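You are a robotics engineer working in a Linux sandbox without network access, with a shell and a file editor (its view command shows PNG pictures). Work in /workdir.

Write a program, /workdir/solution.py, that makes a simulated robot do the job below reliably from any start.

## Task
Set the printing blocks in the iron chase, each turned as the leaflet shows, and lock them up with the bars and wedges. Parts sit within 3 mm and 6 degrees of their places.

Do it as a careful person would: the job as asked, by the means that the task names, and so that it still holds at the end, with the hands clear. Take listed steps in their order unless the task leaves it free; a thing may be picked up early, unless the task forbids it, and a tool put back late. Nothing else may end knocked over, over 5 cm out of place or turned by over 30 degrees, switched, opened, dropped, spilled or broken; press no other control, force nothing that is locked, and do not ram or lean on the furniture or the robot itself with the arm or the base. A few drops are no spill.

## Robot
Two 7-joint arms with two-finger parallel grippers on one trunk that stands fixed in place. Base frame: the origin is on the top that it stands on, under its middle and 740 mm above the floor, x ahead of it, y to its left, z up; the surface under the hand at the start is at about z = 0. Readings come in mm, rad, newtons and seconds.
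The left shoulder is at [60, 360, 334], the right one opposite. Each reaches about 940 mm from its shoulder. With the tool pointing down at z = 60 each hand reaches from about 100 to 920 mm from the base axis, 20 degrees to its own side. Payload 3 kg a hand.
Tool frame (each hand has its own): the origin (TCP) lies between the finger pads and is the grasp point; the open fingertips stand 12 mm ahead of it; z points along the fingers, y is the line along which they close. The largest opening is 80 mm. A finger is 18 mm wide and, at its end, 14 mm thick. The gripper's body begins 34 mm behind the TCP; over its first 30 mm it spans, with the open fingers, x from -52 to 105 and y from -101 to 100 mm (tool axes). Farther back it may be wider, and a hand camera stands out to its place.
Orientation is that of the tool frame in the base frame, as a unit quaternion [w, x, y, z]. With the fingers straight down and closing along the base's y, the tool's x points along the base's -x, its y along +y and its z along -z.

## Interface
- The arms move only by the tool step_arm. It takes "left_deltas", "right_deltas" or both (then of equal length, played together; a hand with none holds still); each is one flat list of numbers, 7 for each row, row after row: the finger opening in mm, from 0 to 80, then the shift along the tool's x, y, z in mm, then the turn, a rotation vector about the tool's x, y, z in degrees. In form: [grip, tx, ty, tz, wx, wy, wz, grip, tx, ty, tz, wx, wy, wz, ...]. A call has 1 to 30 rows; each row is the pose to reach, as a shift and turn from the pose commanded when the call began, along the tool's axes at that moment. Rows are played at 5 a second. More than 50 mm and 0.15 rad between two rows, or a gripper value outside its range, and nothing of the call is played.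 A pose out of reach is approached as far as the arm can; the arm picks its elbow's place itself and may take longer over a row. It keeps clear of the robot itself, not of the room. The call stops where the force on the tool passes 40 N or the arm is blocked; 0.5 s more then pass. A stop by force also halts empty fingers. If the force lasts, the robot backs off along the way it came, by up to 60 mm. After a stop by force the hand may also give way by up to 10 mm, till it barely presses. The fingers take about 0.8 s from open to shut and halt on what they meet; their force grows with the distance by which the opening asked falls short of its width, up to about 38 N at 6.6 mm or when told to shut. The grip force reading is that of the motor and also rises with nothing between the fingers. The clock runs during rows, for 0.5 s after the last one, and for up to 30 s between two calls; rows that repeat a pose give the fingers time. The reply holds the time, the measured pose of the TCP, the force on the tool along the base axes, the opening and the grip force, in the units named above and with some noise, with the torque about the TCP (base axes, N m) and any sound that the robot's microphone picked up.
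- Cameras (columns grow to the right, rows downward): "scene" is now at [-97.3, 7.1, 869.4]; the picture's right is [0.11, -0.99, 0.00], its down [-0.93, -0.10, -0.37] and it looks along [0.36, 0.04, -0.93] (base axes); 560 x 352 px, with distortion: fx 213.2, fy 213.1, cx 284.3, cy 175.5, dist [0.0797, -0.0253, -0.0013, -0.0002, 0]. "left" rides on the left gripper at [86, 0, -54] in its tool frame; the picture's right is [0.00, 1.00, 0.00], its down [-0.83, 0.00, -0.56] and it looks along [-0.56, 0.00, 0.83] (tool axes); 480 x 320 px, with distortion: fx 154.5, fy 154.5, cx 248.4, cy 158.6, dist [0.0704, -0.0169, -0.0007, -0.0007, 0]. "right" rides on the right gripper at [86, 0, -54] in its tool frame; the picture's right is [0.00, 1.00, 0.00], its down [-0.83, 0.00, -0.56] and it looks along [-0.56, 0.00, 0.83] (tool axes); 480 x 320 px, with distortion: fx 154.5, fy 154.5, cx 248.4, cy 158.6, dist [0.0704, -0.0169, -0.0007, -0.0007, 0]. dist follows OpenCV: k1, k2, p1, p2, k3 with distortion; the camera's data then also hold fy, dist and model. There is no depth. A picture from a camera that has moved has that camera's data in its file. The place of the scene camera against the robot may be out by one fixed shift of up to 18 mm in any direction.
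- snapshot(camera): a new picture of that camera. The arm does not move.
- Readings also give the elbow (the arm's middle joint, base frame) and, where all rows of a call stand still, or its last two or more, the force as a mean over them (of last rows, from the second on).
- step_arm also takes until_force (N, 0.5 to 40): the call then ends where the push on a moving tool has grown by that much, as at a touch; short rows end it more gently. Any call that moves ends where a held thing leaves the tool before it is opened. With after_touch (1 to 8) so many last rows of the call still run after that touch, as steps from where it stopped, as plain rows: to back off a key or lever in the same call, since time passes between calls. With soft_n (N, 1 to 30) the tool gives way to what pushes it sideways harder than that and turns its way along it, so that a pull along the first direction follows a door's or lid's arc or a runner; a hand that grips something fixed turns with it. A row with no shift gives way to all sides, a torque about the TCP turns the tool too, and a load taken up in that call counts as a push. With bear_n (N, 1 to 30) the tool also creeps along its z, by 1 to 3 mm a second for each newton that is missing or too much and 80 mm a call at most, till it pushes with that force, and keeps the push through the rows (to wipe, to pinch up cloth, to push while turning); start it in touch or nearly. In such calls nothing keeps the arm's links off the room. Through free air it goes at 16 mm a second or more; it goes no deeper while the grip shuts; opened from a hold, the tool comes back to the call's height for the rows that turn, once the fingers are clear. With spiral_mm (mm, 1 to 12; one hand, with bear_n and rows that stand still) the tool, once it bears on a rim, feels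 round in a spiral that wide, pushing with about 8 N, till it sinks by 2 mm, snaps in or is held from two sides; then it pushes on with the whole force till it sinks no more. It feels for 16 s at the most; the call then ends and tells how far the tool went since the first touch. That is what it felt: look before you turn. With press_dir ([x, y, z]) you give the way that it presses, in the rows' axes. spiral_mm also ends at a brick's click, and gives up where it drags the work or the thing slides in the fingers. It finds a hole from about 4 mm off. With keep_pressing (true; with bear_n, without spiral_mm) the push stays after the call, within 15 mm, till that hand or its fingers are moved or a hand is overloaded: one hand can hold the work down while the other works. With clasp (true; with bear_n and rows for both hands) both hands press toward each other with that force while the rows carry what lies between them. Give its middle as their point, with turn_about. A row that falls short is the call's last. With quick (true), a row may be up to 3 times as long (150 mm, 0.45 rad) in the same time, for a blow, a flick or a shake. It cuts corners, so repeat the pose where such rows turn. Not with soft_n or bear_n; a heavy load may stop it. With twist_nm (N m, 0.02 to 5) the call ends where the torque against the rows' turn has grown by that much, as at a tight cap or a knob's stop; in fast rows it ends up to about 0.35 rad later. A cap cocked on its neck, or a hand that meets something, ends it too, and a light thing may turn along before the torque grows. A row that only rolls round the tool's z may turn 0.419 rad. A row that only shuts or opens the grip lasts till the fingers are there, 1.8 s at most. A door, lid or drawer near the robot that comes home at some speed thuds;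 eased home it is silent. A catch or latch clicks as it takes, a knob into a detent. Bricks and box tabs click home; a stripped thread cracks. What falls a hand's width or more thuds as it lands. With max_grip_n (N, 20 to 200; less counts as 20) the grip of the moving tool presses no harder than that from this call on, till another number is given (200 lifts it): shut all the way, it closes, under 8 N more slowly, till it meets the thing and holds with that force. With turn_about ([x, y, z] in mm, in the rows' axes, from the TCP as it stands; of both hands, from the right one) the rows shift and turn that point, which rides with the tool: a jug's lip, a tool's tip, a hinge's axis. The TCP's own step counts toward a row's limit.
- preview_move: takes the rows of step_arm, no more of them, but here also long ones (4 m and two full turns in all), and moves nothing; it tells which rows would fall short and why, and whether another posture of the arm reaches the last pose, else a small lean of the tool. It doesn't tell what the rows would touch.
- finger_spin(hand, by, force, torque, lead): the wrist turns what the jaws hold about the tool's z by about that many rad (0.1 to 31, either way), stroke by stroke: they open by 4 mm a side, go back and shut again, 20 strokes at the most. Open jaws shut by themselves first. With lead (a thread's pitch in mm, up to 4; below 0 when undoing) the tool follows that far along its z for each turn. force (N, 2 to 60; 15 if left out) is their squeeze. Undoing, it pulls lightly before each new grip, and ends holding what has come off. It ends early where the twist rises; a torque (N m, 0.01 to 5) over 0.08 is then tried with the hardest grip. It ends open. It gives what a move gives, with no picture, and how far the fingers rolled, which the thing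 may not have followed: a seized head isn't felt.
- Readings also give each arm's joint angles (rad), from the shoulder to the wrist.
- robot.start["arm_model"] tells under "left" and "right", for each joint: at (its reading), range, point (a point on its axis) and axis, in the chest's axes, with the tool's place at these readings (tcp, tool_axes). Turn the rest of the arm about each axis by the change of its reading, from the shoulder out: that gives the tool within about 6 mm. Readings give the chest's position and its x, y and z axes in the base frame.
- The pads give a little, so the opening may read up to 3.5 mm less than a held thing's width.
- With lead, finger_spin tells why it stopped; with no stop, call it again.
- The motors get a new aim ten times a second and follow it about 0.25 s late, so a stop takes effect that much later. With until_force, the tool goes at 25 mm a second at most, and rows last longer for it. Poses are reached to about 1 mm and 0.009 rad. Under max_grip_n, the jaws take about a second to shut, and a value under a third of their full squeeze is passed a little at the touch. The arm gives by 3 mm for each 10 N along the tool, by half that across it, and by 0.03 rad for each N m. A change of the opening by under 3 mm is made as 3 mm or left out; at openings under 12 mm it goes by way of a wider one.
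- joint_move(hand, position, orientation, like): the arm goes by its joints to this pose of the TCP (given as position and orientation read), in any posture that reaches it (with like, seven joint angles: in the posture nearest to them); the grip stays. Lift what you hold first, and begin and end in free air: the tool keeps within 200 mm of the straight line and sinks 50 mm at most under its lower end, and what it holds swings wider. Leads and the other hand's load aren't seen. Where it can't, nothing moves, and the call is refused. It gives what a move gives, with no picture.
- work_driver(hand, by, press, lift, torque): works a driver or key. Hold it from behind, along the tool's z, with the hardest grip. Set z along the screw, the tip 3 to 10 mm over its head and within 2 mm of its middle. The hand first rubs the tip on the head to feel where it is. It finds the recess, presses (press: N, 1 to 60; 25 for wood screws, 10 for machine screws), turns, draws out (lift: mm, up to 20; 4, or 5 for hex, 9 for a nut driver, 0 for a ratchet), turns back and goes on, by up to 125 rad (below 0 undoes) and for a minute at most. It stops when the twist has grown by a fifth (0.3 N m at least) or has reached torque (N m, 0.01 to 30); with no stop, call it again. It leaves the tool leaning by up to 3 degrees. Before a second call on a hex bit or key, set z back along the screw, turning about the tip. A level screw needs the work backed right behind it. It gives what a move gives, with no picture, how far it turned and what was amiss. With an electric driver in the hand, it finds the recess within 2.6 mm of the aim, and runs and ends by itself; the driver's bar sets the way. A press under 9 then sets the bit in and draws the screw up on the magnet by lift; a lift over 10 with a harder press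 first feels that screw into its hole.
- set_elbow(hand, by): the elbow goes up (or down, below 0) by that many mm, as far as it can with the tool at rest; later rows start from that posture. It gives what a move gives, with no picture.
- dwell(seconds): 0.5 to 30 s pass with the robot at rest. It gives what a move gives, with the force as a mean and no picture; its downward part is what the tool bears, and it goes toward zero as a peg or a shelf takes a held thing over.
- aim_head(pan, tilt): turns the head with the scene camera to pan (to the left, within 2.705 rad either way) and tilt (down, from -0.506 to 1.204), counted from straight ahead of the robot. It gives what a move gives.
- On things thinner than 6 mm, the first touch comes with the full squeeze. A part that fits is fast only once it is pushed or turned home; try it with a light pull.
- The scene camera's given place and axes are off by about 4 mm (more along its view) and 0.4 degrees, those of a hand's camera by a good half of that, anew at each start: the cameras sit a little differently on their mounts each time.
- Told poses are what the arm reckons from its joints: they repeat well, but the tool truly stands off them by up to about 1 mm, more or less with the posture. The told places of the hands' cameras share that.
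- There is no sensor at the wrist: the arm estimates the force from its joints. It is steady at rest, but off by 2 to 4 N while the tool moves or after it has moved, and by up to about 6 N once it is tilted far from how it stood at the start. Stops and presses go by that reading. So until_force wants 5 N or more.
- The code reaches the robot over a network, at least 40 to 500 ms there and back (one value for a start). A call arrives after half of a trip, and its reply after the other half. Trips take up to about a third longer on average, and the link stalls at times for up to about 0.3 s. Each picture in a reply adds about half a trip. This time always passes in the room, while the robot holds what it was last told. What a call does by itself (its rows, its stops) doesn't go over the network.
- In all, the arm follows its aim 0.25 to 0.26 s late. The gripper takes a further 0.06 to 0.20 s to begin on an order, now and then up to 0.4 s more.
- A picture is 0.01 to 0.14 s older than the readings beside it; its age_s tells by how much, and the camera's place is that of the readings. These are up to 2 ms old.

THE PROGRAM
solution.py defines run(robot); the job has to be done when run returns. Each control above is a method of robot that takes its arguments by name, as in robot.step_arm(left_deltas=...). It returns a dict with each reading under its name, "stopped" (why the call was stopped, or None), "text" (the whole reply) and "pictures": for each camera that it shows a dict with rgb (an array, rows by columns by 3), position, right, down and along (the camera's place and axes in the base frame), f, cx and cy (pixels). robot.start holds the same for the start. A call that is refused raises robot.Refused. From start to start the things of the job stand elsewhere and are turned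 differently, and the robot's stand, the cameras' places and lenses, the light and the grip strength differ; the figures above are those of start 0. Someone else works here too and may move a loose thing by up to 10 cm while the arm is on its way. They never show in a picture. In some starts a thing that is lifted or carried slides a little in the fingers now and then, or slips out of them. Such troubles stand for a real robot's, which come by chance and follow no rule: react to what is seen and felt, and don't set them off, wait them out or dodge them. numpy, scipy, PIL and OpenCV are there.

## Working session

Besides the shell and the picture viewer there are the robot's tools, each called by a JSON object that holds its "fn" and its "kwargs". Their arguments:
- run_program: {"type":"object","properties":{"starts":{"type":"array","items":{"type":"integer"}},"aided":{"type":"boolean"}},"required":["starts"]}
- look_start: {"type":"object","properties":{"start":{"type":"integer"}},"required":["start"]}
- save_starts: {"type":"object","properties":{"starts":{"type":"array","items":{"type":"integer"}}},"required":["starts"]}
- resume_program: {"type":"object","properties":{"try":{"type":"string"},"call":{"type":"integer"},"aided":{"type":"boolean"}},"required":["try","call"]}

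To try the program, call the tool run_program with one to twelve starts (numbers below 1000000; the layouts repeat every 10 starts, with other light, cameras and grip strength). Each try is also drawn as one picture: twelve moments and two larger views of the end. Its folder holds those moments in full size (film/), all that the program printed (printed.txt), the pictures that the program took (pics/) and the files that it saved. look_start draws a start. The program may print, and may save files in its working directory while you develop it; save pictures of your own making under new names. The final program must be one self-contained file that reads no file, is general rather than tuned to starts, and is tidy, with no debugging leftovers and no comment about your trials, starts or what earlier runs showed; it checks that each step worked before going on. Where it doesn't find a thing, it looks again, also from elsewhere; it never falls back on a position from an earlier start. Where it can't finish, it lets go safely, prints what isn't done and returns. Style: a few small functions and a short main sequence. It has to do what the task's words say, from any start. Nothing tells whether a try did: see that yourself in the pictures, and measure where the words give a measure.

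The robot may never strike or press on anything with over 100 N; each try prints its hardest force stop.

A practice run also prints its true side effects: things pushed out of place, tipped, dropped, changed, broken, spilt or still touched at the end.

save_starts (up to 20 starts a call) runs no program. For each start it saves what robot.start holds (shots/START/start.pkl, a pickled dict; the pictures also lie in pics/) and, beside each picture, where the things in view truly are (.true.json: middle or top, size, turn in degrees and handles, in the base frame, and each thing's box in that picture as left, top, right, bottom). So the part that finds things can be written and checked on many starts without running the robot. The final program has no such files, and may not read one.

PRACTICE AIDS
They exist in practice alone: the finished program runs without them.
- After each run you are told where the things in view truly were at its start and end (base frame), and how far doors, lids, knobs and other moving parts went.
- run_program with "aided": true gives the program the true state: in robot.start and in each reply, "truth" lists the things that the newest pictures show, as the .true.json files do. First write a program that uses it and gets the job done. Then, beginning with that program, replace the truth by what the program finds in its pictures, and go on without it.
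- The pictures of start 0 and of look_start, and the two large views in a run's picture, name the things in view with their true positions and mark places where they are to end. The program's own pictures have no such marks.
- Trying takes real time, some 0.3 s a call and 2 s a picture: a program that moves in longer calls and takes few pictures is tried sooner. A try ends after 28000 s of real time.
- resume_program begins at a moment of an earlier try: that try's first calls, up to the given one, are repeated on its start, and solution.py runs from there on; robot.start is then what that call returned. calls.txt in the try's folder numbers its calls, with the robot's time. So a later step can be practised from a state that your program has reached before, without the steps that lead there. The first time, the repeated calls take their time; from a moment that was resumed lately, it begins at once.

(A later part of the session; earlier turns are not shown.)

View /workdir/v/all0.png

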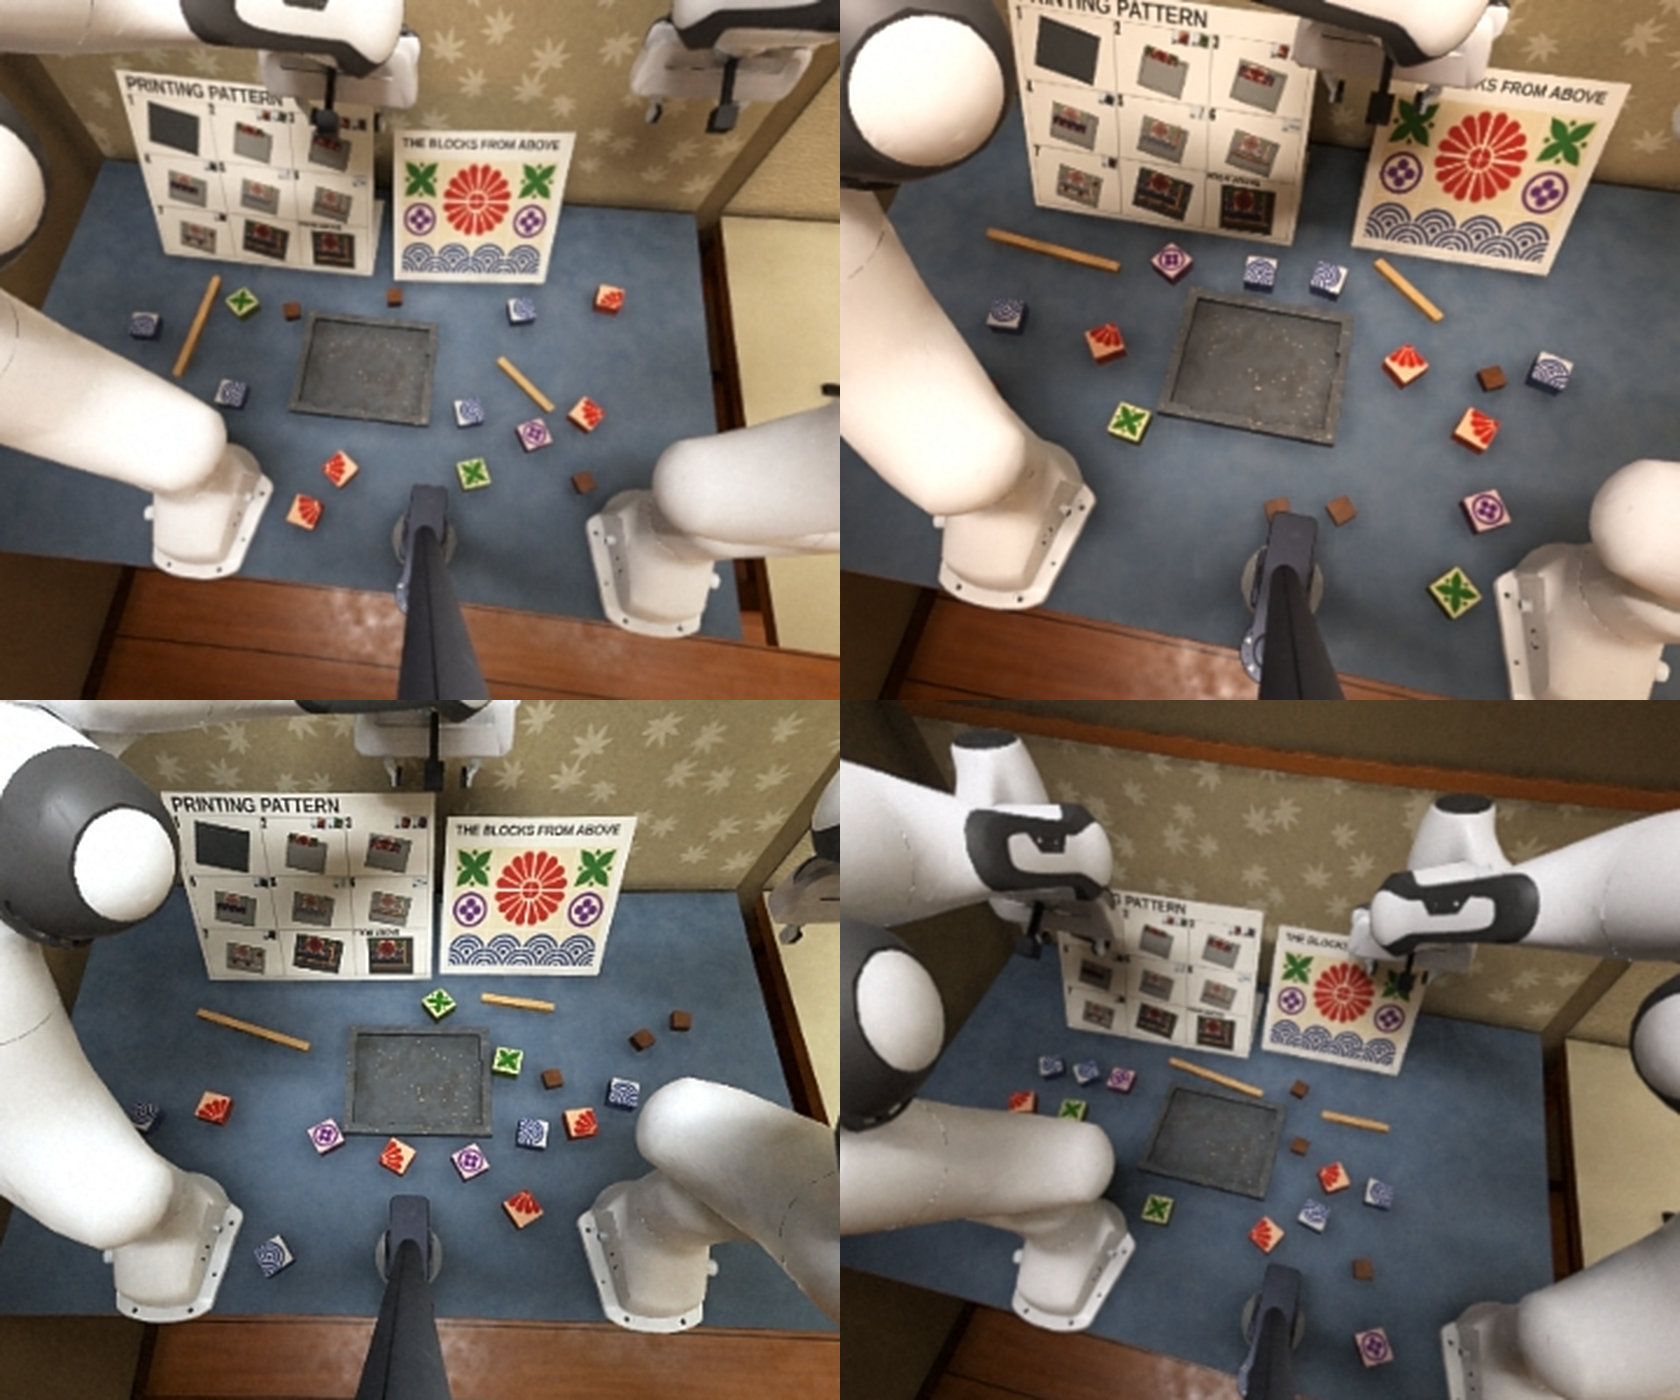

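View /workdir/v/all1.png

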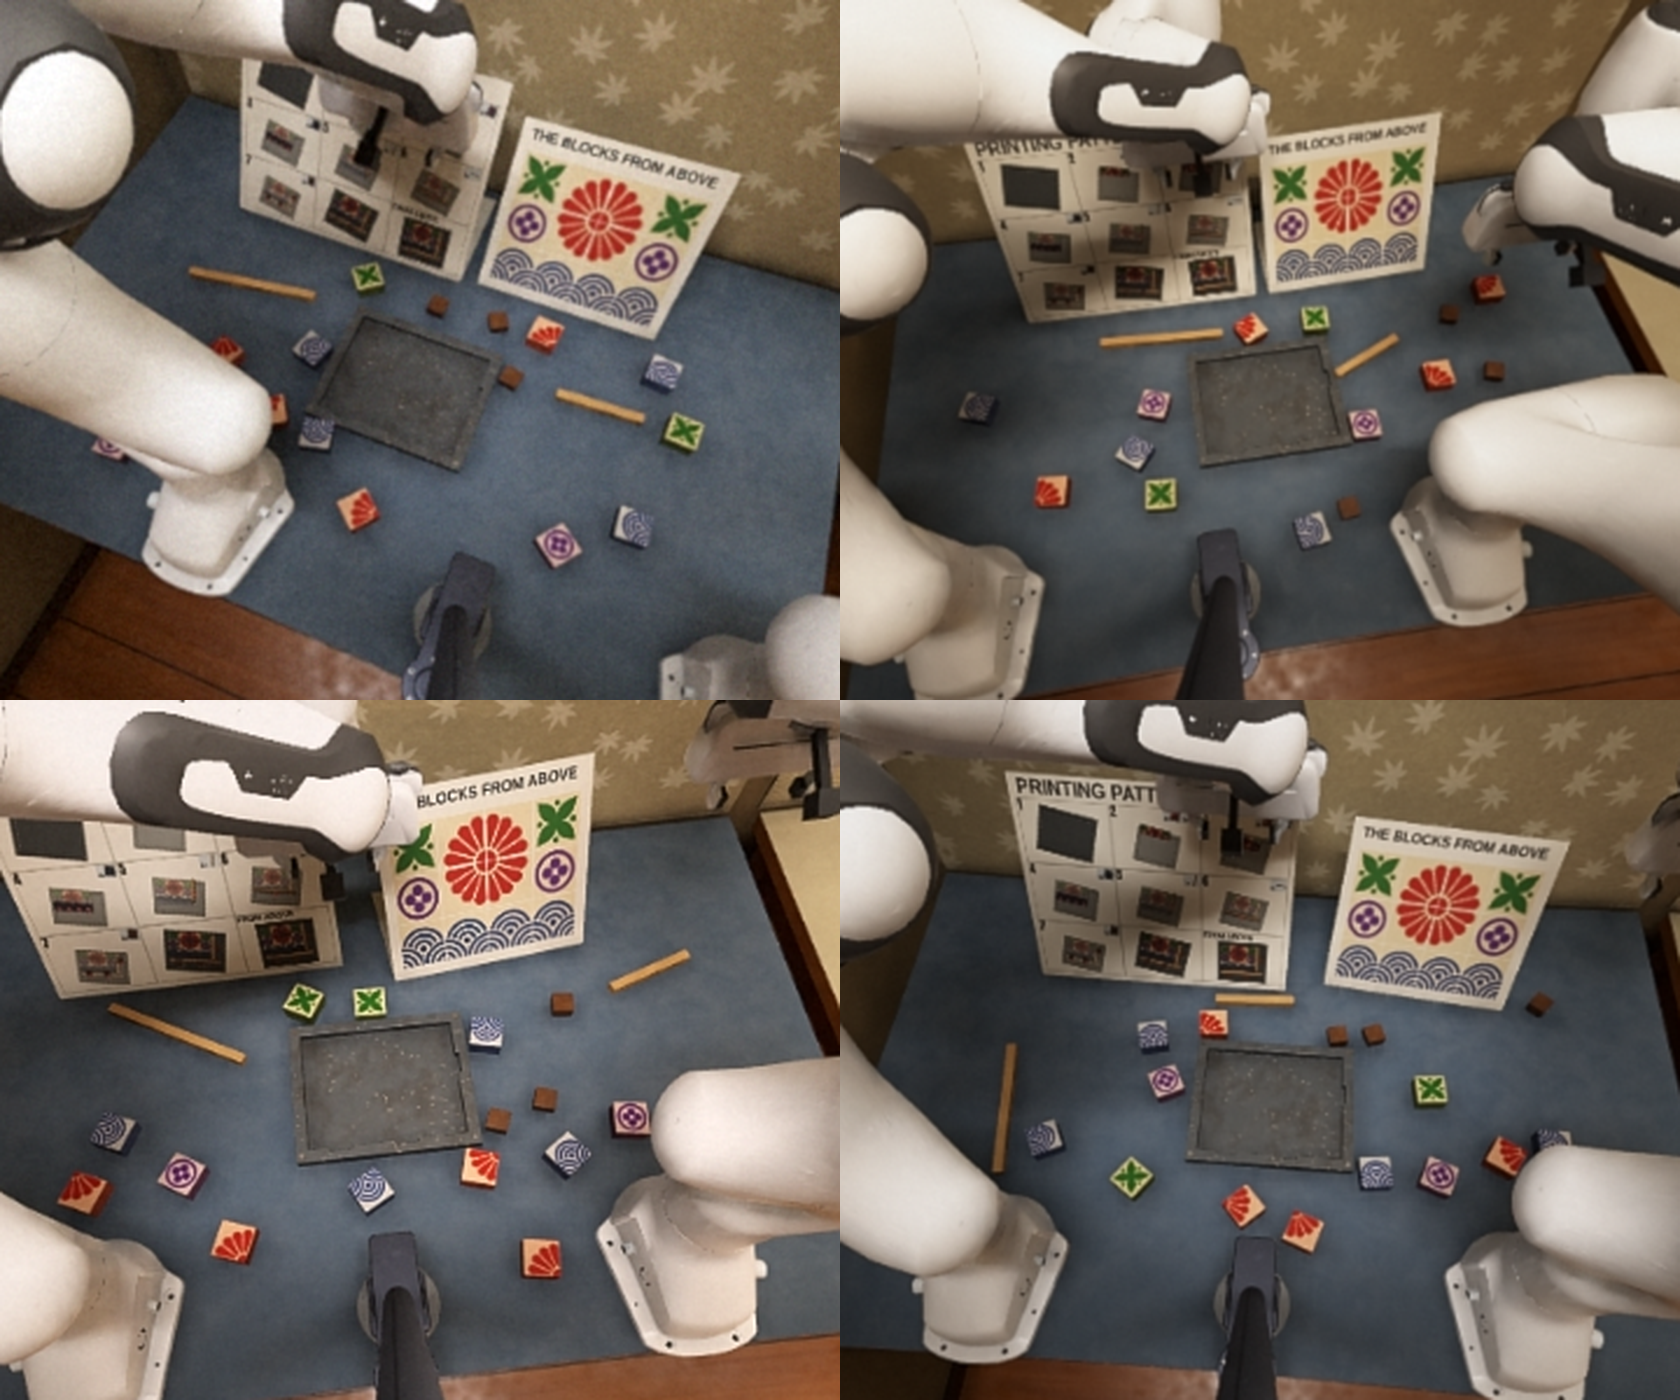

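View /workdir/v/all2.png

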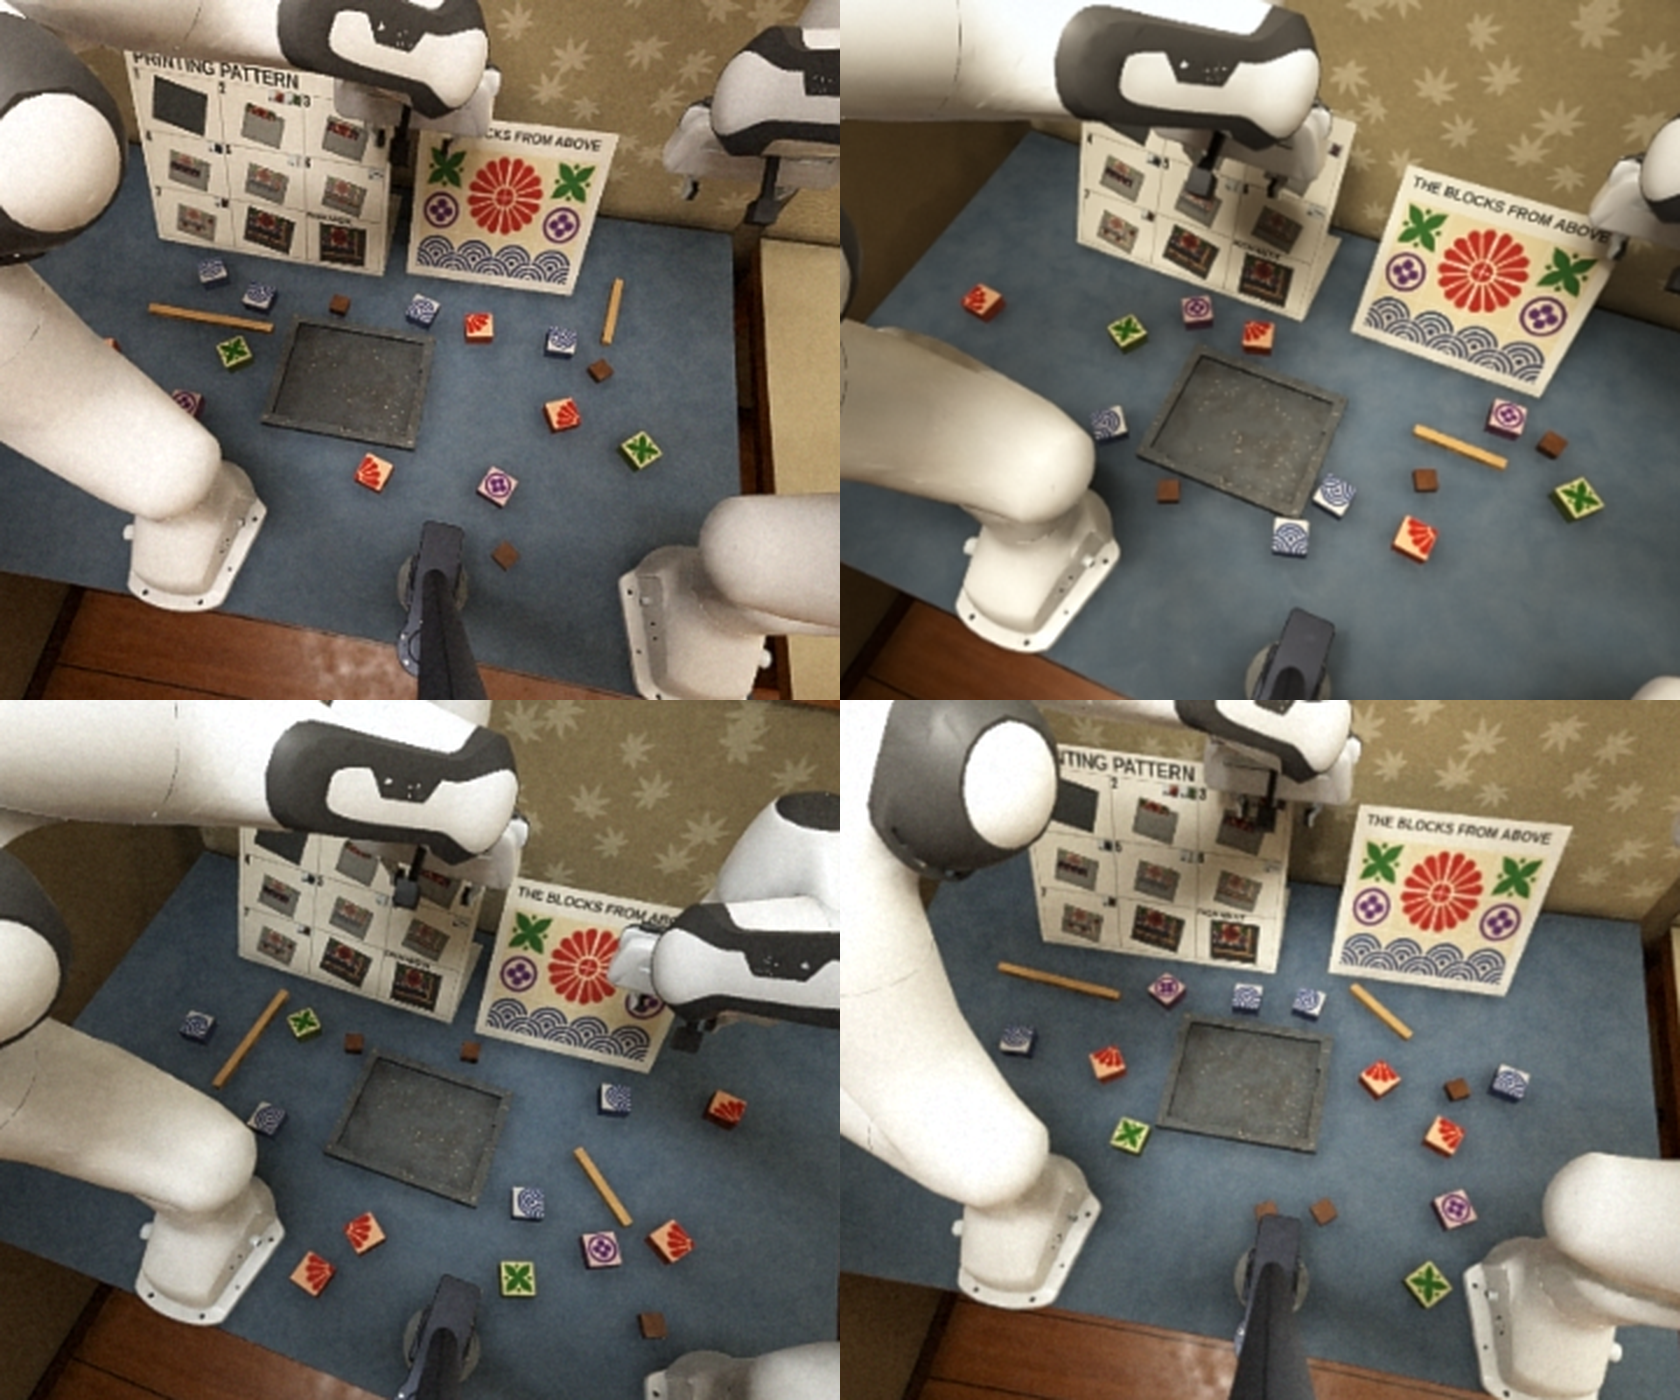

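View /workdir/runs/002_start1/pics/000_left.png

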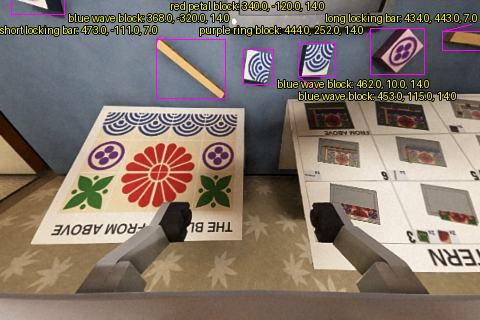

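```bash
cd /workdir; python3 -c "
import json,collections,pickle
for s in range(20):
    d={}
    for c in ['scene','left','right']:
        for t in json.load(open(f'shots/{s}/pics/000_{c}.true.json'))['things']:
            d[(t['name'],tuple(t['centre']))]=t
    st=pickle.load(open(f'shots/{s}/start.pkl','rb'))
    if s in (0,1,2,3,4,5,6,7,8,9,10,11,19): print(s,' '.join(f\"{t['name'].split()[1][:5] if 'bar' not in t['name'] else t['name'][:5]}({t['centre'][0]:.0f},{t['centre'][1]:.0f},{t['yaw']:.0f})\" for t in d.values()))
    print('   ',s,st['left_position'],st['right_position'],st['chest position'],[ (round(p['f']),p['rgb'].shape[:2]) for p in st['pictures'].values()])
"
```

```text
0 leaf(407,393,-132) petal(497,-308,-100) petal(24,199,-13) leaf(120,-73,20) ring(203,-173,117) petal(103,154,142) petal(251,-264,-37) wave(336,561,-88) wave(453,-142,13) wave(232,-57,17) wave(218,369,-4) short(303,-157,-133) long (355,470,174) wedge(403,298,17) wedge(457,105,99) wedge(128,-259,-157)
    0 [538.0, 176.4, 326.4] [612.7, -310.6, 311.2] [0.1, -0.0, 333.9] [(213, (352, 560)), (154, (320, 480)), (154, (320, 480))]
1 leaf(175,246,81) petal(260,-225,-23) petal(290,314,34) leaf(36,-212,-45) ring(148,-244,-151) petal(340,-120,47) ring(444,252,59) wave(305,469,94) wave(368,-320,-106) wave(462,10,170) wave(453,115,-89) short(473,-111,51) long (434,443,85) wedge(111,-61,130) wedge(343,-241,-63) wedge(93,21,24)
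    1 [523.0, -4.1, 300.9] [523.2, -413.5, 269.7] [0.1, 0.1, 333.9] [(273, (352, 560)), (154, (320, 480)), (154, (320, 480))]
2 leaf(454,-47,128) petal(224,-284,-80) petal(159,22,150) leaf(337,-168,-103) ring(152,-97,-151) petal(240,334,-105) petal(77,-178,32) ring(192,141,121) wave(-2,205,-144) wave(203,-202,170) wave(279,-360,-105) wave(223,447,69) short(467,-194,-99) long (399,291,72) wedge(424,-480,-8) wedge(306,-244,14)
    2 [606.4, -19.5, 340.5] [367.8, -513.9, 309.3] [-0.1, 0.1, 334.2] [(229, (352, 560)), (154, (320, 480)), (154, (320, 480))]
3 leaf(283,482,97) petal(273,-55,124) petal(276,588,113) leaf(132,245,92) ring(9,-161,-62) petal(136,43,152) ring(379,416,90) wave(379,493,41) wave(262,-141,-4) wave(193,-34,76) wave(377,572,31) short(409,-79,90) long (442,228,81) wedge(323,18,-103) wedge(121,-131,12) wedge(452,46,-108)
    3 [456.1, 461.7, 308.5] [594.3, -85.6, 241.5] [-0.1, -0.0, 333.9] [(205, (352, 560)), (154, (320, 480)), (154, (320, 480))]
4 leaf(461,322,-51) petal(470,15,-97) petal(180,360,124) leaf(382,-223,176) ring(150,-101,141) petal(242,475,70) petal(91,175,-40) ring(50,546,93) wave(302,349,-16) wave(215,-189,1) wave(469,-173,-97) wave(173,279,104) short(384,-101,-88) long (383,502,-81) wedge(464,92,-152) wedge(456,194,87)
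    4 [509.6, 283.3, 263.8] [573.3, -360.1, 263.5] [0.0, -0.0, 334.0] [(258, (352, 560)), (154, (320, 480)), (154, (320, 480))]
5 leaf(161,81,-95) petal(300,-409,180) petal(194,248,173) leaf(444,-224,-5) ring(228,-264,88) petal(442,-106,116) petal(458,-550,88) ring(319,78,-19) wave(359,367,-19) wave(205,-531,81) wave(70,-142,-172) wave(239,116,52) short(362,-302,115) long (455,54,-93) wedge(417,-465,-20) wedge(96,-205,5)
    5 [569.8, -46.8, 256.7] [335.5, -455.7, 282.8] [0.1, -0.0, 334.0] [(236, (352, 560)), (154, (320, 480)), (154, (320, 480))]
6 leaf(448,90,-120) petal(165,-128,-16) petal(104,198,-110) leaf(435,-6,-2) ring(210,-343,-98) petal(192,389,64) petal(38,-185,-99) ring(201,264,148) wave(151,20,119) wave(170,-248,-55) wave(366,-169,77) wave(273,356,155) short(448,-433,-71) long (423,278,60) wedge(402,-289,-97) wedge(230,-164,159)
    6 [484.7, 21.1, 252.9] [487.1, -468.0, 293.7] [0.0, -0.1, 334.1] [(282, (352, 560)), (154, (320, 480)), (154, (320, 480))]
7 leaf(164,189,-35) petal(239,-361,-29) petal(134,21,132) leaf(341,-256,96) ring(201,-262,70) petal(438,95,-174) petal(104,-66,70) ring(325,159,-63) wave(408,191,-77) wave(262,-433,180) wave(200,-170,-84) wave(216,329,-153) short(497,31,-87) long (270,405,-172) wedge(515,-442,51) wedge(438,-170,19)
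    7 [573.8, 60.3, 281.1] [480.5, -480.7, 311.4] [-0.1, -0.1, 334.1] [(254, (352, 560)), (154, (320, 480)), (154, (320, 480))]
8 leaf(312,390,39) petal(303,-163,-65) petal(150,117,163) leaf(264,-286,-48) ring(164,-74,-23) petal(267,604,-162) petal(441,-8,101) ring(203,439,179) wave(428,380,83) wave(437,-150,89) wave(455,94,-106) wave(463,477,122) short(521,-235,174) long (374,454,-90) wedge(440,239,-7) wedge(63,-98,53)
    8 [544.7, 132.3, 287.0] [530.4, -287.1, 285.1] [0.0, 0.2, 334.0] [(242, (352, 560)), (154, (320, 480)), (154, (320, 480))]
9 leaf(381,424,148) petal(457,230,106) leaf(380,-275,46) ring(467,-161,-179) petal(342,666,171) petal(238,-90,-6) ring(464,340,123) wave(227,371,-139) wave(253,29,80) wave(174,63,-73) short(400,-111,-92) wedge(167,244,24) wedge(326,-80,-156) wedge(451,-229,73) card(619,-52,-91) leafl(620,390,-90)
    9 [463.3, 263.7, 323.0] [590.7, -226.8, 258.4] [0.1, -0.1, 334.0] [(276, (352, 560)), (154, (320, 480)), (154, (320, 480))]
10 leaf(407,393,-132) petal(497,-308,-100) petal(24,199,-13) leaf(120,-73,20) ring(203,-173,117) petal(103,154,142) petal(251,-264,-37) wave(336,561,-88) wave(453,-142,13) wave(232,-57,17) wave(218,369,-4) short(303,-157,-133) long (355,470,174) wedge(403,298,17) wedge(457,105,99) wedge(128,-259,-157)
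    10 [476.8, 195.1, 328.3] [463.1, -144.0, 244.4] [0.0, 0.1, 334.1] [(250, (352, 560)), (154, (320, 480)), (154, (320, 480))]
11 leaf(175,246,81) petal(260,-225,-23) petal(290,314,34) leaf(36,-212,-45) ring(148,-244,-151) petal(340,-120,47) ring(444,252,59) wave(305,469,94) wave(368,-320,-106) wave(462,10,170) wave(453,115,-89) short(473,-111,51) long (434,443,85) wedge(111,-61,130) wedge(343,-241,-63) wedge(93,21,24)
    11 [622.9, 102.7, 242.2] [527.7, -458.0, 311.6] [-0.0, -0.1, 334.0] [(251, (352, 560)), (154, (320, 480)), (154, (320, 480))]
    12 [556.9, -64.2, 336.9] [365.4, -508.9, 276.2] [-0.1, 0.1, 333.9] [(208, (352, 560)), (154, (320, 480)), (154, (320, 480))]
    13 [437.6, 472.5, 349.7] [537.3, -11.9, 315.8] [0.1, -0.1, 333.9] [(214, (352, 560)), (154, (320, 480)), (154, (320, 480))]
    14 [484.8, 309.8, 265.0] [573.1, -359.8, 264.7] [0.2, 0.2, 333.9] [(234, (352, 560)), (154, (320, 480)), (154, (320, 480))]
    15 [478.6, -81.8, 348.7] [409.9, -428.5, 279.6] [0.1, -0.2, 333.9] [(214, (352, 560)), (154, (320, 480)), (154, (320, 480))]
    16 [484.8, 10.1, 320.0] [366.4, -374.6, 276.4] [0.0, 0.2, 334.0] [(255, (352, 560)), (154, (320, 480)), (154, (320, 480))]
    17 [586.9, 8.4, 319.9] [452.2, -455.3, 339.1] [0.1, 0.2, 334.1] [(248, (352, 560)), (154, (320, 480)), (154, (320, 480))]
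    18 [530.5, 164.6, 315.7] [477.6, -291.9, 281.9] [-0.0, 0.0, 333.9] [(278, (352, 560)), (154, (320, 480)), (154, (320, 480))]
19 leaf(382,424,148) petal(457,230,106) leaf(380,-275,46) ring(467,-161,-179) petal(342,665,171) petal(238,-90,-6) ring(464,340,123) wave(227,371,-139) wave(253,29,80) wave(174,63,-73) short(400,-111,-92) wedge(168,244,24) wedge(326,-80,-156) wedge(450,-229,73) leafl(620,390,-90) card(619,-52,-91)
    19 [588.3, 300.7, 297.0] [616.5, -201.6, 255.0] [0.2, 0.0, 334.2] [(258, (352, 560)), (154, (320, 480)), (154, (320, 480))]
```

```bash
cd /workdir; mkdir -p dev; cat > solution.py <<'EOF'
import numpy as np, time, pickle
from scipy.spatial.transform import Rotation as Rot

def rot(q): return Rot.from_quat([q[1],q[2],q[3],q[0]]).as_matrix()
def quat(R):
    x,y,z,w=Rot.from_matrix(R).as_quat(); return [w,x,y,z]
DOWN=np.diag([-1.,1,-1])
def ori(yaw=0,pitch=0):
    return Rot.from_euler('z',yaw,degrees=True).as_matrix()@Rot.from_euler('y',-pitch,degrees=True).as_matrix()@DOWN
CAM=np.array([86,0,-54.])
class B:
    def __init__(s,r): s.r=r; s.s=r.start; s.n=0
    def go(s,h,p,R,g=80,**k):
        p0=np.array(s.s[h+'_position']); R0=rot(s.s[h+'_orientation'])
        d=R0.T@(np.array(p)-p0); w=Rot.from_matrix(R0.T@R).as_rotvec()
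        n=int(max(1,np.ceil(np.linalg.norm(d)/40),np.ceil(np.linalg.norm(w)/0.13)))
        rows=[]
        for i in range(1,n+1): rows+=[g,*(d*i/n),*np.degrees(w*i/n)]
        t=time.time()
        s.s=s.r.step_arm(**{h+'_deltas':[float(x) for x in rows]},**k)
        print('go',h,np.round(p),'->',s.s[h+'_position'],s.s['stopped'],list(s.s['pictures']),'t',s.s['time'],'real',round(time.time()-t,2))
        return s.s
    def snap(s,c,name):
        t=time.time()
        r=s.r.snapshot(camera=c)
        print('snap',name,list(r),round(time.time()-t,2))
        pickle.dump(r,open(f'snap_{name}.pkl','wb'))
def run(robot):
    b=B(robot)
    print([a for a in dir(robot) if not a.startswith('_')])
    print(robot.start.get('truth'))
    r=b.go('left',[420,176,330],ori())
    print(r['text']); print(r.keys()); print(r.get('truth'))
    b.go('left',[380,130,200],ori(0,-20)); b.snap('left','chase_hi')
    b.go('left',[330,130,100],ori(0,-25)); b.snap('left','chase_lo')
    b.go('left',[300,130,60],ori(0,10)); b.snap('left','chase_far')
    b.go('left',[300,130,60],ori(-90,10)); b.snap('left','chase_right')
    b.go('left',[260,60,55],ori(-90,0)); b.snap('left','chase_right2')
    b.go('left',[260,130,80],ori(0,0))
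    b.go('left',[260,130,55],ori(150,0)); b.snap('left','chase_near')
    b.go('left',[300,130,120],ori(0,0))
    b.go('left',[430,105,50],ori(0,25)); b.snap('left','wedge')
    b.go('left',[430,250,120],ori(0,25))
    for i,(y,z) in enumerate([(250,50),(385,50),(520,50),(520,125),(385,125),(250,125),(250,190),(385,190)]):
        P=np.array([524+z*96/265,y,z]); R=ori(0,22)
        a=R@np.array([-.56,0,.83]); c=P-a*135
        b.go('left',c-R@CAM+[0,0,8 if z<60 else 0],R); b.snap('left',f'leaf{i}')
    b.go('left',[400,385,300],ori())
    print(robot.preview_move(left_deltas=[80,400,0,200,0,0,0])['text'])
EOF
```

```text
(no output)
```

{"fn": "run_program", "kwargs": {"starts": [0], "aided": true}}

```text
start 0: the program ran to its end; ended at 45 s after 36 calls; force stops 0; side effects: none; picture: runs/003_start0/film.png
truly, at the start (base frame, mm): green leaf block middle [407.0, 393.0, 14.0], turned -132.0 degrees; red petal block middle [497.0, -308.0, 14.0], turned -100.0 degrees; red petal block middle [24.0, 199.0, 14.0], turned -13.0 degrees; green leaf block middle [120.0, -73.0, 14.0], turned 20.0 degrees; purple ring block middle [203.0, -173.0, 14.0], turned 117.0 degrees; red petal block middle [103.0, 154.0, 14.0], turned 142.0 degrees; red petal block middle [251.0, -264.0, 14.0], turned -37.0 degrees; blue wave block middle [336.0, 561.0, 14.0], turned -88.0 degrees; blue wave block middle [453.0, -142.0, 14.0], turned 13.0 degrees; blue wave block middle [232.0, -57.0, 14.0], turned 17.0 degrees; blue wave block middle [218.0, 369.0, 14.0], turned -4.0 degrees; short locking bar middle [303.0, -157.0, 7.0], turned -133.0 degrees; long locking bar middle [355.0, 470.0, 7.0], turned 174.0 degrees; brown wedge middle [403.0, 298.0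, 13.0], turned 17.0 degrees; brown wedge middle [457.0, 105.0, 13.0], turned 99.0 degrees; brown wedge middle [128.0, -259.0, 13.0], turned -157.0 degrees
truly, at the end (base frame, mm): green leaf block middle [407.0, 393.0, 14.0], turned -132.0 degrees; red petal block middle [497.0, -308.0, 14.0], turned -100.0 degrees; red petal block middle [24.0, 199.0, 14.0], turned -13.0 degrees; green leaf block middle [120.0, -73.0, 14.0], turned 20.0 degrees; purple ring block middle [203.0, -173.0, 14.0], turned 117.0 degrees; red petal block middle [103.0, 154.0, 14.0], turned 142.0 degrees; red petal block middle [251.0, -264.0, 14.0], turned -37.0 degrees; blue wave block middle [336.0, 561.0, 14.0], turned -88.0 degrees; blue wave block middle [453.0, -142.0, 14.0], turned 13.0 degrees; blue wave block middle [232.0, -57.0, 14.0], turned 17.0 degrees; blue wave block middle [218.0, 369.0, 14.0], turned -4.0 degrees; short locking bar middle [303.0, -157.0, 7.0], turned -133.0 degrees; long locking bar middle [355.0, 470.0, 7.0], turned 174.0 degrees; brown wedge middle [403.0, 298.0, 13.0], turned 17.0 degrees; brown wedge middle [458.0, 165.0, 13.0], turned 96.0 degrees; brown wedge middle [128.0, -259.0, 13.0], turned -157.0 degrees
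left [330 130 100] -> [330.2, 130.6, 100.3] None [] t 4.7 real 0.62
snap chase_lo ['stopped', 'text', 'taken', 'truth', 'pictures'] 0.36
go left [300 130  60] -> [299.8, 129.1, 60.4] None [] t 7.2 real 0.88
snap chase_far ['stopped', 'text', 'taken', 'truth', 'pictures'] 0.5
go left [300 130  60] -> [299.9, 130.3, 59.5] None [] t 10.9 real 1.4
snap chase_right ['stopped', 'text', 'taken', 'truth', 'pictures'] 0.43
go left [260  60  55] -> [260.8, 60.7, 55.6] None [] t 12.7 real 0.59
snap chase_right2 ['stopped', 'text', 'taken', 'truth', 'pictures'] 0.46
go left [260 130  80] -> [259.5, 94.6, 64.2] None [] t 15.3 real 0.94
go left [260 130  55] -> [261.2, 130.5, 54.8] None [] t 20.5 real 2.02
snap chase_near ['stopped', 'text', 'taken', 'truth', 'pictures'] 0.5
go left [300 130 120] -> [298.7, 129.6, 119.9] None [] t 25.8 real 2.08
go left [430 105  50] -> [430.6, 106.1, 50.4] None [] t 27.4 real 0.85
snap wedge ['stopped', 'text', 'taken', 'truth', 'pictures'] 0.43
go left [430 250 120] -> [429.7, 250.2, 120.2] None [] t 29.6 real 0.79
go left [530. 250. 116.] -> [531.2, 251.2, 115.6] None [] t 30.9 real 0.58
snap leaf0 ['stopped', 'text', 'taken', 'truth', 'pictures'] 0.48
go left [530. 385. 116.] -> [528.6, 384.6, 116.4] None [] t 32.9 real 0.68
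snap leaf1 ['stopped', 'text', 'taken', 'truth', 'pictures'] 0.37
go left [530. 520. 116.] -> [529.9, 433.7, 116.6] None [] t 34.6 real 0.69
snap leaf2 ['stopped', 'text', 'taken', 'truth', 'pictures'] 0.37
go left [557. 520. 183.] -> [533.7, 442.0, 124.3] None [] t 36.0 real 0.54
snap leaf3 ['stopped', 'text', 'taken', 'truth', 'pictures'] 0.48
go left [557. 385. 183.] -> [556.6, 384.9, 183.3] None [] t 37.8 real 0.67
snap leaf4 ['stopped', 'text', 'taken', 'truth', 'pictures'] 0.4
go left [557. 250. 183.] -> [556.8, 249.4, 181.9] None [] t 39.8 real 0.74
snap leaf5 ['stopped', 'text', 'taken', 'truth', 'pictures'] 0.56
go left [581. 250. 248.] -> [573.0, 250.3, 225.3] None [] t 41.3 real 0.57
snap leaf6 ['stopped', 'text', 'taken', 'truth', 'pictures'] 0.62
go left [581. 385. 248.] -> [578.1, 351.6, 240.1] None [] t 43.3 real 0.75
snap leaf7 ['stopped', 'text', 'taken', 'truth', 'pictures'] 0.44
go left [400 385 300] -> [567.7, 352.8, 240.8] None [] t 44.7 real 0.5
left hand would fall short: row 1 (row 1: joint 5, 7 at its end (1 is at the shoulder); short by 125.0 mm and 0.0 rad; no clear posture reaches the last pose from here; it does with the tool turned by [-0.175, 0.192, -0.07] rad about the base axes)
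```

```bash
cd /workdir; ls runs/003_start0 runs/003_start0/*/; cut -c1-1200 runs/003_start0/printed.txt | head -40; cat runs/003_start0/calls.txt | cut -c1-300 | head -20
```

```text
runs/003_start0:
calls.txt
film
film.png
pics
printed.txt
snap_chase_far.pkl
snap_chase_hi.pkl
snap_chase_lo.pkl
snap_chase_near.pkl
snap_chase_right.pkl
snap_chase_right2.pkl
snap_leaf0.pkl
snap_leaf1.pkl
snap_leaf2.pkl
snap_leaf3.pkl
snap_leaf4.pkl
snap_leaf5.pkl
snap_leaf6.pkl
snap_leaf7.pkl
snap_wedge.pkl
solution.py

runs/003_start0/film/:
00_0s.png
01_7s.png
02_7s.png
03_13s.png
04_20s.png
05_26s.png
06_26s.png
07_31s.png
08_36s.png
09_41s.png
10_41s.png
11_45s.png

runs/003_start0/pics/:
000_left.json
000_left.png
000_right.json
000_right.png
000_scene.json
000_scene.png
003_left.json
003_left.png
005_left.json
005_left.png
008_left.json
008_left.png
010_left.json
010_left.png
013_left.json
013_left.png
017_left.json
017_left.png
021_left.json
021_left.png
025_left.json
025_left.png
027_left.json
027_left.png
029_left.json
029_left.png
032_left.json
032_left.png
034_left.json
034_left.png
036_left.json
036_left.png
039_left.json
039_left.png
041_left.json
041_left.png
['Refused', 'start']
[{'name': 'green leaf block', 'centre': [407.0, 393.0, 14.0], 'size': [45.0, 45.0, 28.0], 'yaw': -132.0, 'tilt': 0, 'foot_top_z': [0.0, 28.0]}, {'name': 'red petal block', 'centre': [497.0, -308.0, 14.0], 'size': [45.0, 45.0, 28.0], 'yaw': -100.0, 'tilt': 0, 'foot_top_z': [0.0, 28.0]}, {'name': 'red petal block', 'centre': [24.0, 199.0, 14.0], 'size': [45.0, 45.0, 28.0], 'yaw': -13.0, 'tilt': 0, 'foot_top_z': [0.0, 28.0]}, {'name': 'green leaf block', 'centre': [120.0, -73.0, 14.0], 'size': [45.0, 45.0, 28.0], 'yaw': 20.0, 'tilt': 0, 'foot_top_z': [0.0, 28.0]}, {'name': 'purple ring block', 'centre':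 [203.0, -173.0, 14.0], 'size': [45.0, 45.0, 28.0], 'yaw': 117.0, 'tilt': 0, 'foot_top_z': [0.0, 28.0]}, {'name': 'red petal block', 'centre': [103.0, 154.0, 14.0], 'size': [45.0, 45.0, 28.0], 'yaw': 142.0, 'tilt': 0, 'foot_top_z': [0.0, 28.0]}, {'name': 'red petal block', 'centre': [251.0, -264.0, 14.0], 'size': [45.0, 45.0, 28.0], 'yaw': -37.0, 'tilt': 0, 'foot_top_z': [0.0, 28.0]}, {'name': 'blue wave block', 'centre': [336.0, 561.0, 14.0], 'size': [45.0, 45.0, 28.0], 'yaw': -88.0, 'tilt': 0, 'foot_top_z': [0.0, 28.0]}, {'name': 'blue wave block', 'centre': [453.0, -142.0, 14.0], 'si
go left [420 176 330] -> [419.5, 176.4, 329.6] None [] t 1.2 real 0.55
time: 1.2
left_position: [419.5, 176.4, 329.6]
left_orientation: [0.002, -0.001, 1.0, 0.0]
left_contact_force: [-1.0, -0.4, 2.0]
left_moment: [0.08, -0.11, 0.08]
left_opening: 80.1
left_grasp_force: 0.1
left_joint angles: [0.326, -0.443, 0.138, 2.527, 0.066, 1.049, 0.419]
left_elbow: [-2.1, 368.9, 655.2]
right_position: [612.8, -310.5, 311.1]
right_orientation: [0.0, 0.0, 1.0, 0.0]
right_contact_force: [0.3, -0.5, -0.3]
right_moment: [0.04, 0.07, -0.01]
right_opening: 80.1
right_grasp_force: 0.1
right_joint angles: [0.065, 0.042, 0.024, 2.073, -0.002, 1.026, 0.089]
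right_elbow: [156.0, -352.2, 646.0]
left joints allow a turn about the tool's z of: [4.887, -2.269]
chest position: [0.1, -0.0, 333.9]
chest axes: [[1.0, 0.0, 0.0], [0.0, 1.0, 0.0], [0.0, 0.0, 1.0]]
head pan, tilt: [0.112, 1.197]
dict_keys(['stopped', 'text', 'time', 'left_position', 'left_orientation', 'left_contact_force', 'left_moment', 'left_opening', 'left_grasp_force', 'left_joint angles', 'left_elbow', 'right_position', 'right_orientation', 'right_contact_force', 'right_moment', 'right_opening', 'right_grasp_force', 'right_joint angles', 'right_elbow', "left joints allow a turn about the tool's z of", 'chest position', 'chest axes', 'head pan, tilt', 'truth', 'pictures'])
[{'name': 'green leaf block', 'centre': [407.0, 393.0, 14.0], 'size': [45.0, 45.0, 28.0], 'yaw': -132.0, 'tilt': 0, 'foot_top_z': [0.0, 28.0]}, {'name': 'red petal block', 'centre': [497.0, -308.0, 14.0], 'size': [45.0, 45.0, 28.0], 'yaw': -100.0, 'tilt': 0, 'foot_top_z': [0.0, 28.0]}, {'name': 'red petal block', 'centre': [24.0, 199.0, 14.0], 'size': [45.0, 45.0, 28.0], 'yaw': -13.0, 'tilt': 0, 'foot_top_z': [0.0, 28.0]}, {'name': 'green leaf block', 'centre': [120.0, -73.0, 14.0], 'size': [45.0, 45.0, 28.0], 'yaw': 20.0, 'tilt': 0, 'foot_top_z': [0.0, 28.0]}, {'name': 'purple ring block', 'centre': [203.0, -173.0, 14.0], 'size': [45.0, 45.0, 28.0], 'yaw': 117.0, 'tilt': 0, 'foot_top_z': [0.0, 28.0]}, {'name': 'red petal block', 'centre': [103.0, 154.0, 14.0], 'size': [45.0, 45.0, 28.0], 'yaw': 142.0, 'tilt': 0, 'foot_top_z': [0.0, 28.0]}, {'name': 'red petal block', 'centre': [251.0, -264.0, 14.0], 'size': [45.0, 45.0, 28.0], 'yaw': -37.0, 'tilt': 0, 'foot_top_z': [0.0, 28.0]}, {'name': 'blue wave block', 'centre': [336.0, 561.0, 14.0], 'size': [45.0, 45.0, 28.0], 'yaw': -88.0, 'tilt': 0, 'foot_top_z':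 [0.0, 28.0]}, {'name': 'blue wave block', 'centre': [453.0, -142.0, 14.0], 'si
go left [380 130 200] -> [379.7, 129.2, 200.5] None [] t 2.9 real 0.69
snap chase_hi ['stopped', 'text', 'taken', 'truth', 'pictures'] 0.49
go left [330 130 100] -> [330.2, 130.6, 100.3] None [] t 4.7 real 0.62
snap chase_lo ['stopped', 'text', 'taken', 'truth', 'pictures'] 0.36
go left [300 130  60] -> [299.8, 129.1, 60.4] None [] t 7.2 real 0.88
snap chase_far ['stopped', 'text', 'taken', 'truth', 'pictures'] 0.5
go left [300 130  60] -> [299.9, 130.3, 59.5] None [] t 10.9 real 1.4
snap chase_right ['stopped', 'text', 'taken', 'truth', 'pictures'] 0.43
go left [260  60  55] -> [260.8, 60.7, 55.6] None [] t 12.7 real 0.59
snap chase_right2 ['stopped', 'text', 'taken', 'truth', 'pictures'] 0.46
go left [260 130  80] -> [259.5, 94.6, 64.2] None [] t 15.3 real 0.94
go left [260 130  55] -> [261.2, 130.5, 54.8] None [] t 20.5 real 2.02
snap chase_near ['stopped', 'text', 'taken', 'truth', 'pictures'] 0.5
go left [300 130 120] -> [298.7, 129.6, 119.9] None [] t 25.8 real 2.08
1 1.2 s step_arm
2 2.9 s step_arm
3 3.3 s snapshot
4 4.7 s step_arm
5 5.0 s snapshot
6 7.2 s step_arm
7 7.4 s snapshot
8 10.9 s step_arm
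9 11.2 s snapshot
10 12.7 s step_arm
11 13.0 s snapshot
12 15.3 s step_arm
13 20.5 s step_arm
14 20.7 s snapshot
15 25.8 s step_arm
16 27.4 s step_arm
17 27.7 s snapshot
18 29.6 s step_arm
19 30.9 s step_arm
20 31.2 s snapshot
```

View /workdir/runs/003_start0/film.png

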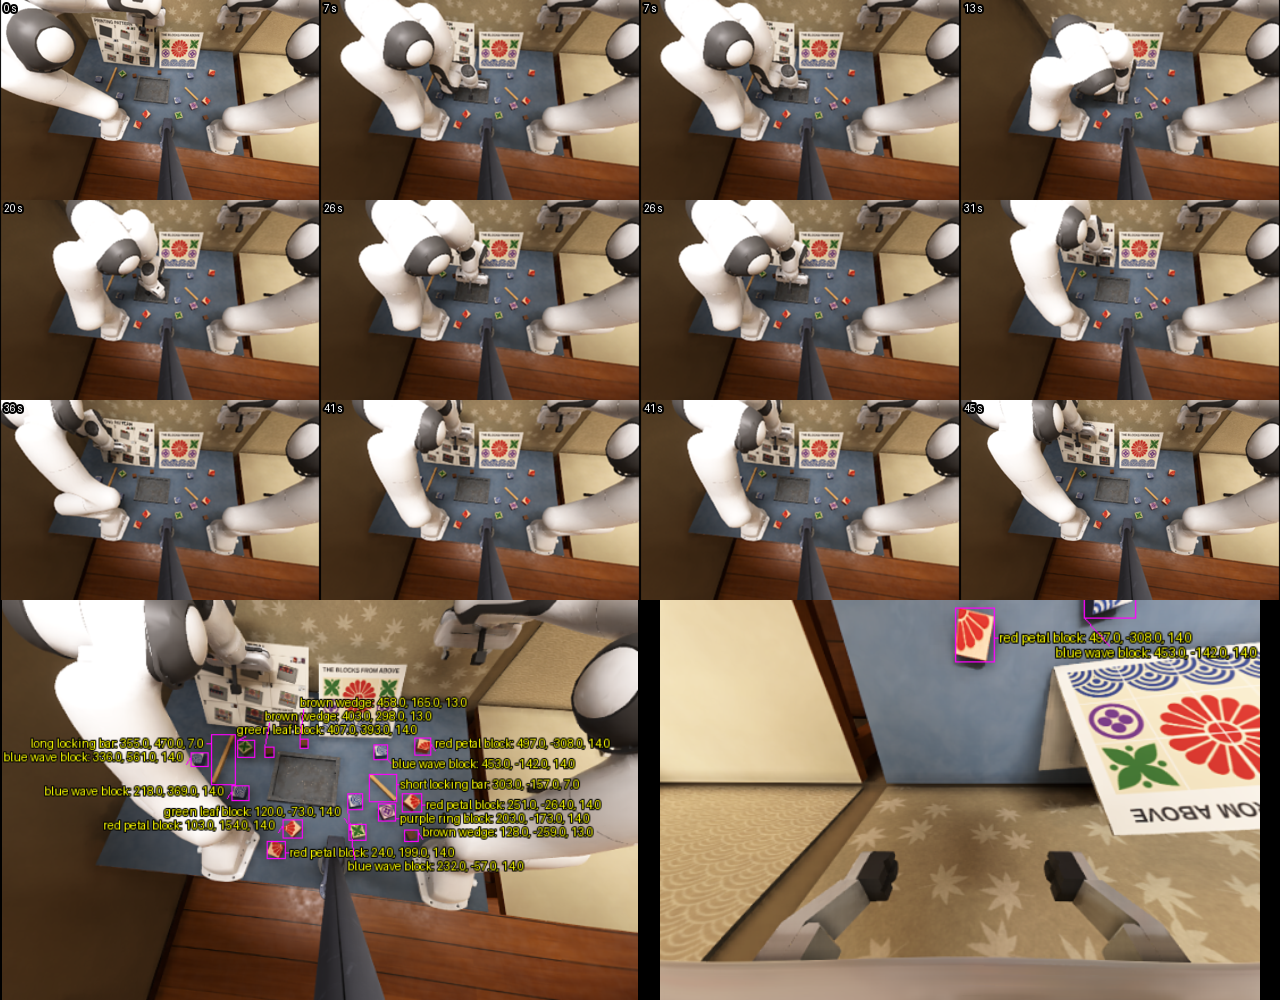

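```bash
cd /workdir; cat > dev/mont.py <<'EOF'
import sys
from PIL import Image
def mont(files,out,cols=2,scale=1.75,crop=None):
    ims=[Image.open(f).convert('RGB') if isinstance(f,str) else Image.fromarray(f) for f in files]
    if crop: ims=[i.crop(crop) for i in ims]
    ims=[i.resize((int(i.width*scale),int(i.height*scale)),Image.LANCZOS) for i in ims]
    w=max(i.width for i in ims);h=max(i.height for i in ims)
    W=Image.new('RGB',(w*cols,h*((len(ims)+cols-1)//cols)))
    for k,i in enumerate(ims): W.paste(i,((k%cols)*w,(k//cols)*h))
    W.save(out)
if __name__=='__main__':
    mont(sys.argv[4:],sys.argv[1],int(sys.argv[2]),float(sys.argv[3]))
EOF
P=runs/003_start0/pics; python3 dev/mont.py v/a.png 2 1.75 $P/003_left.png $P/005_left.png $P/008_left.png $P/010_left.png $P/013_left.png $P/017_left.png;  python3 dev/mont.py v/b.png 2 1.75 $P/021_left.png $P/025_left.png $P/027_left.png $P/029_left.png $P/034_left.png $P/036_left.png
```

```text
(no output)
```

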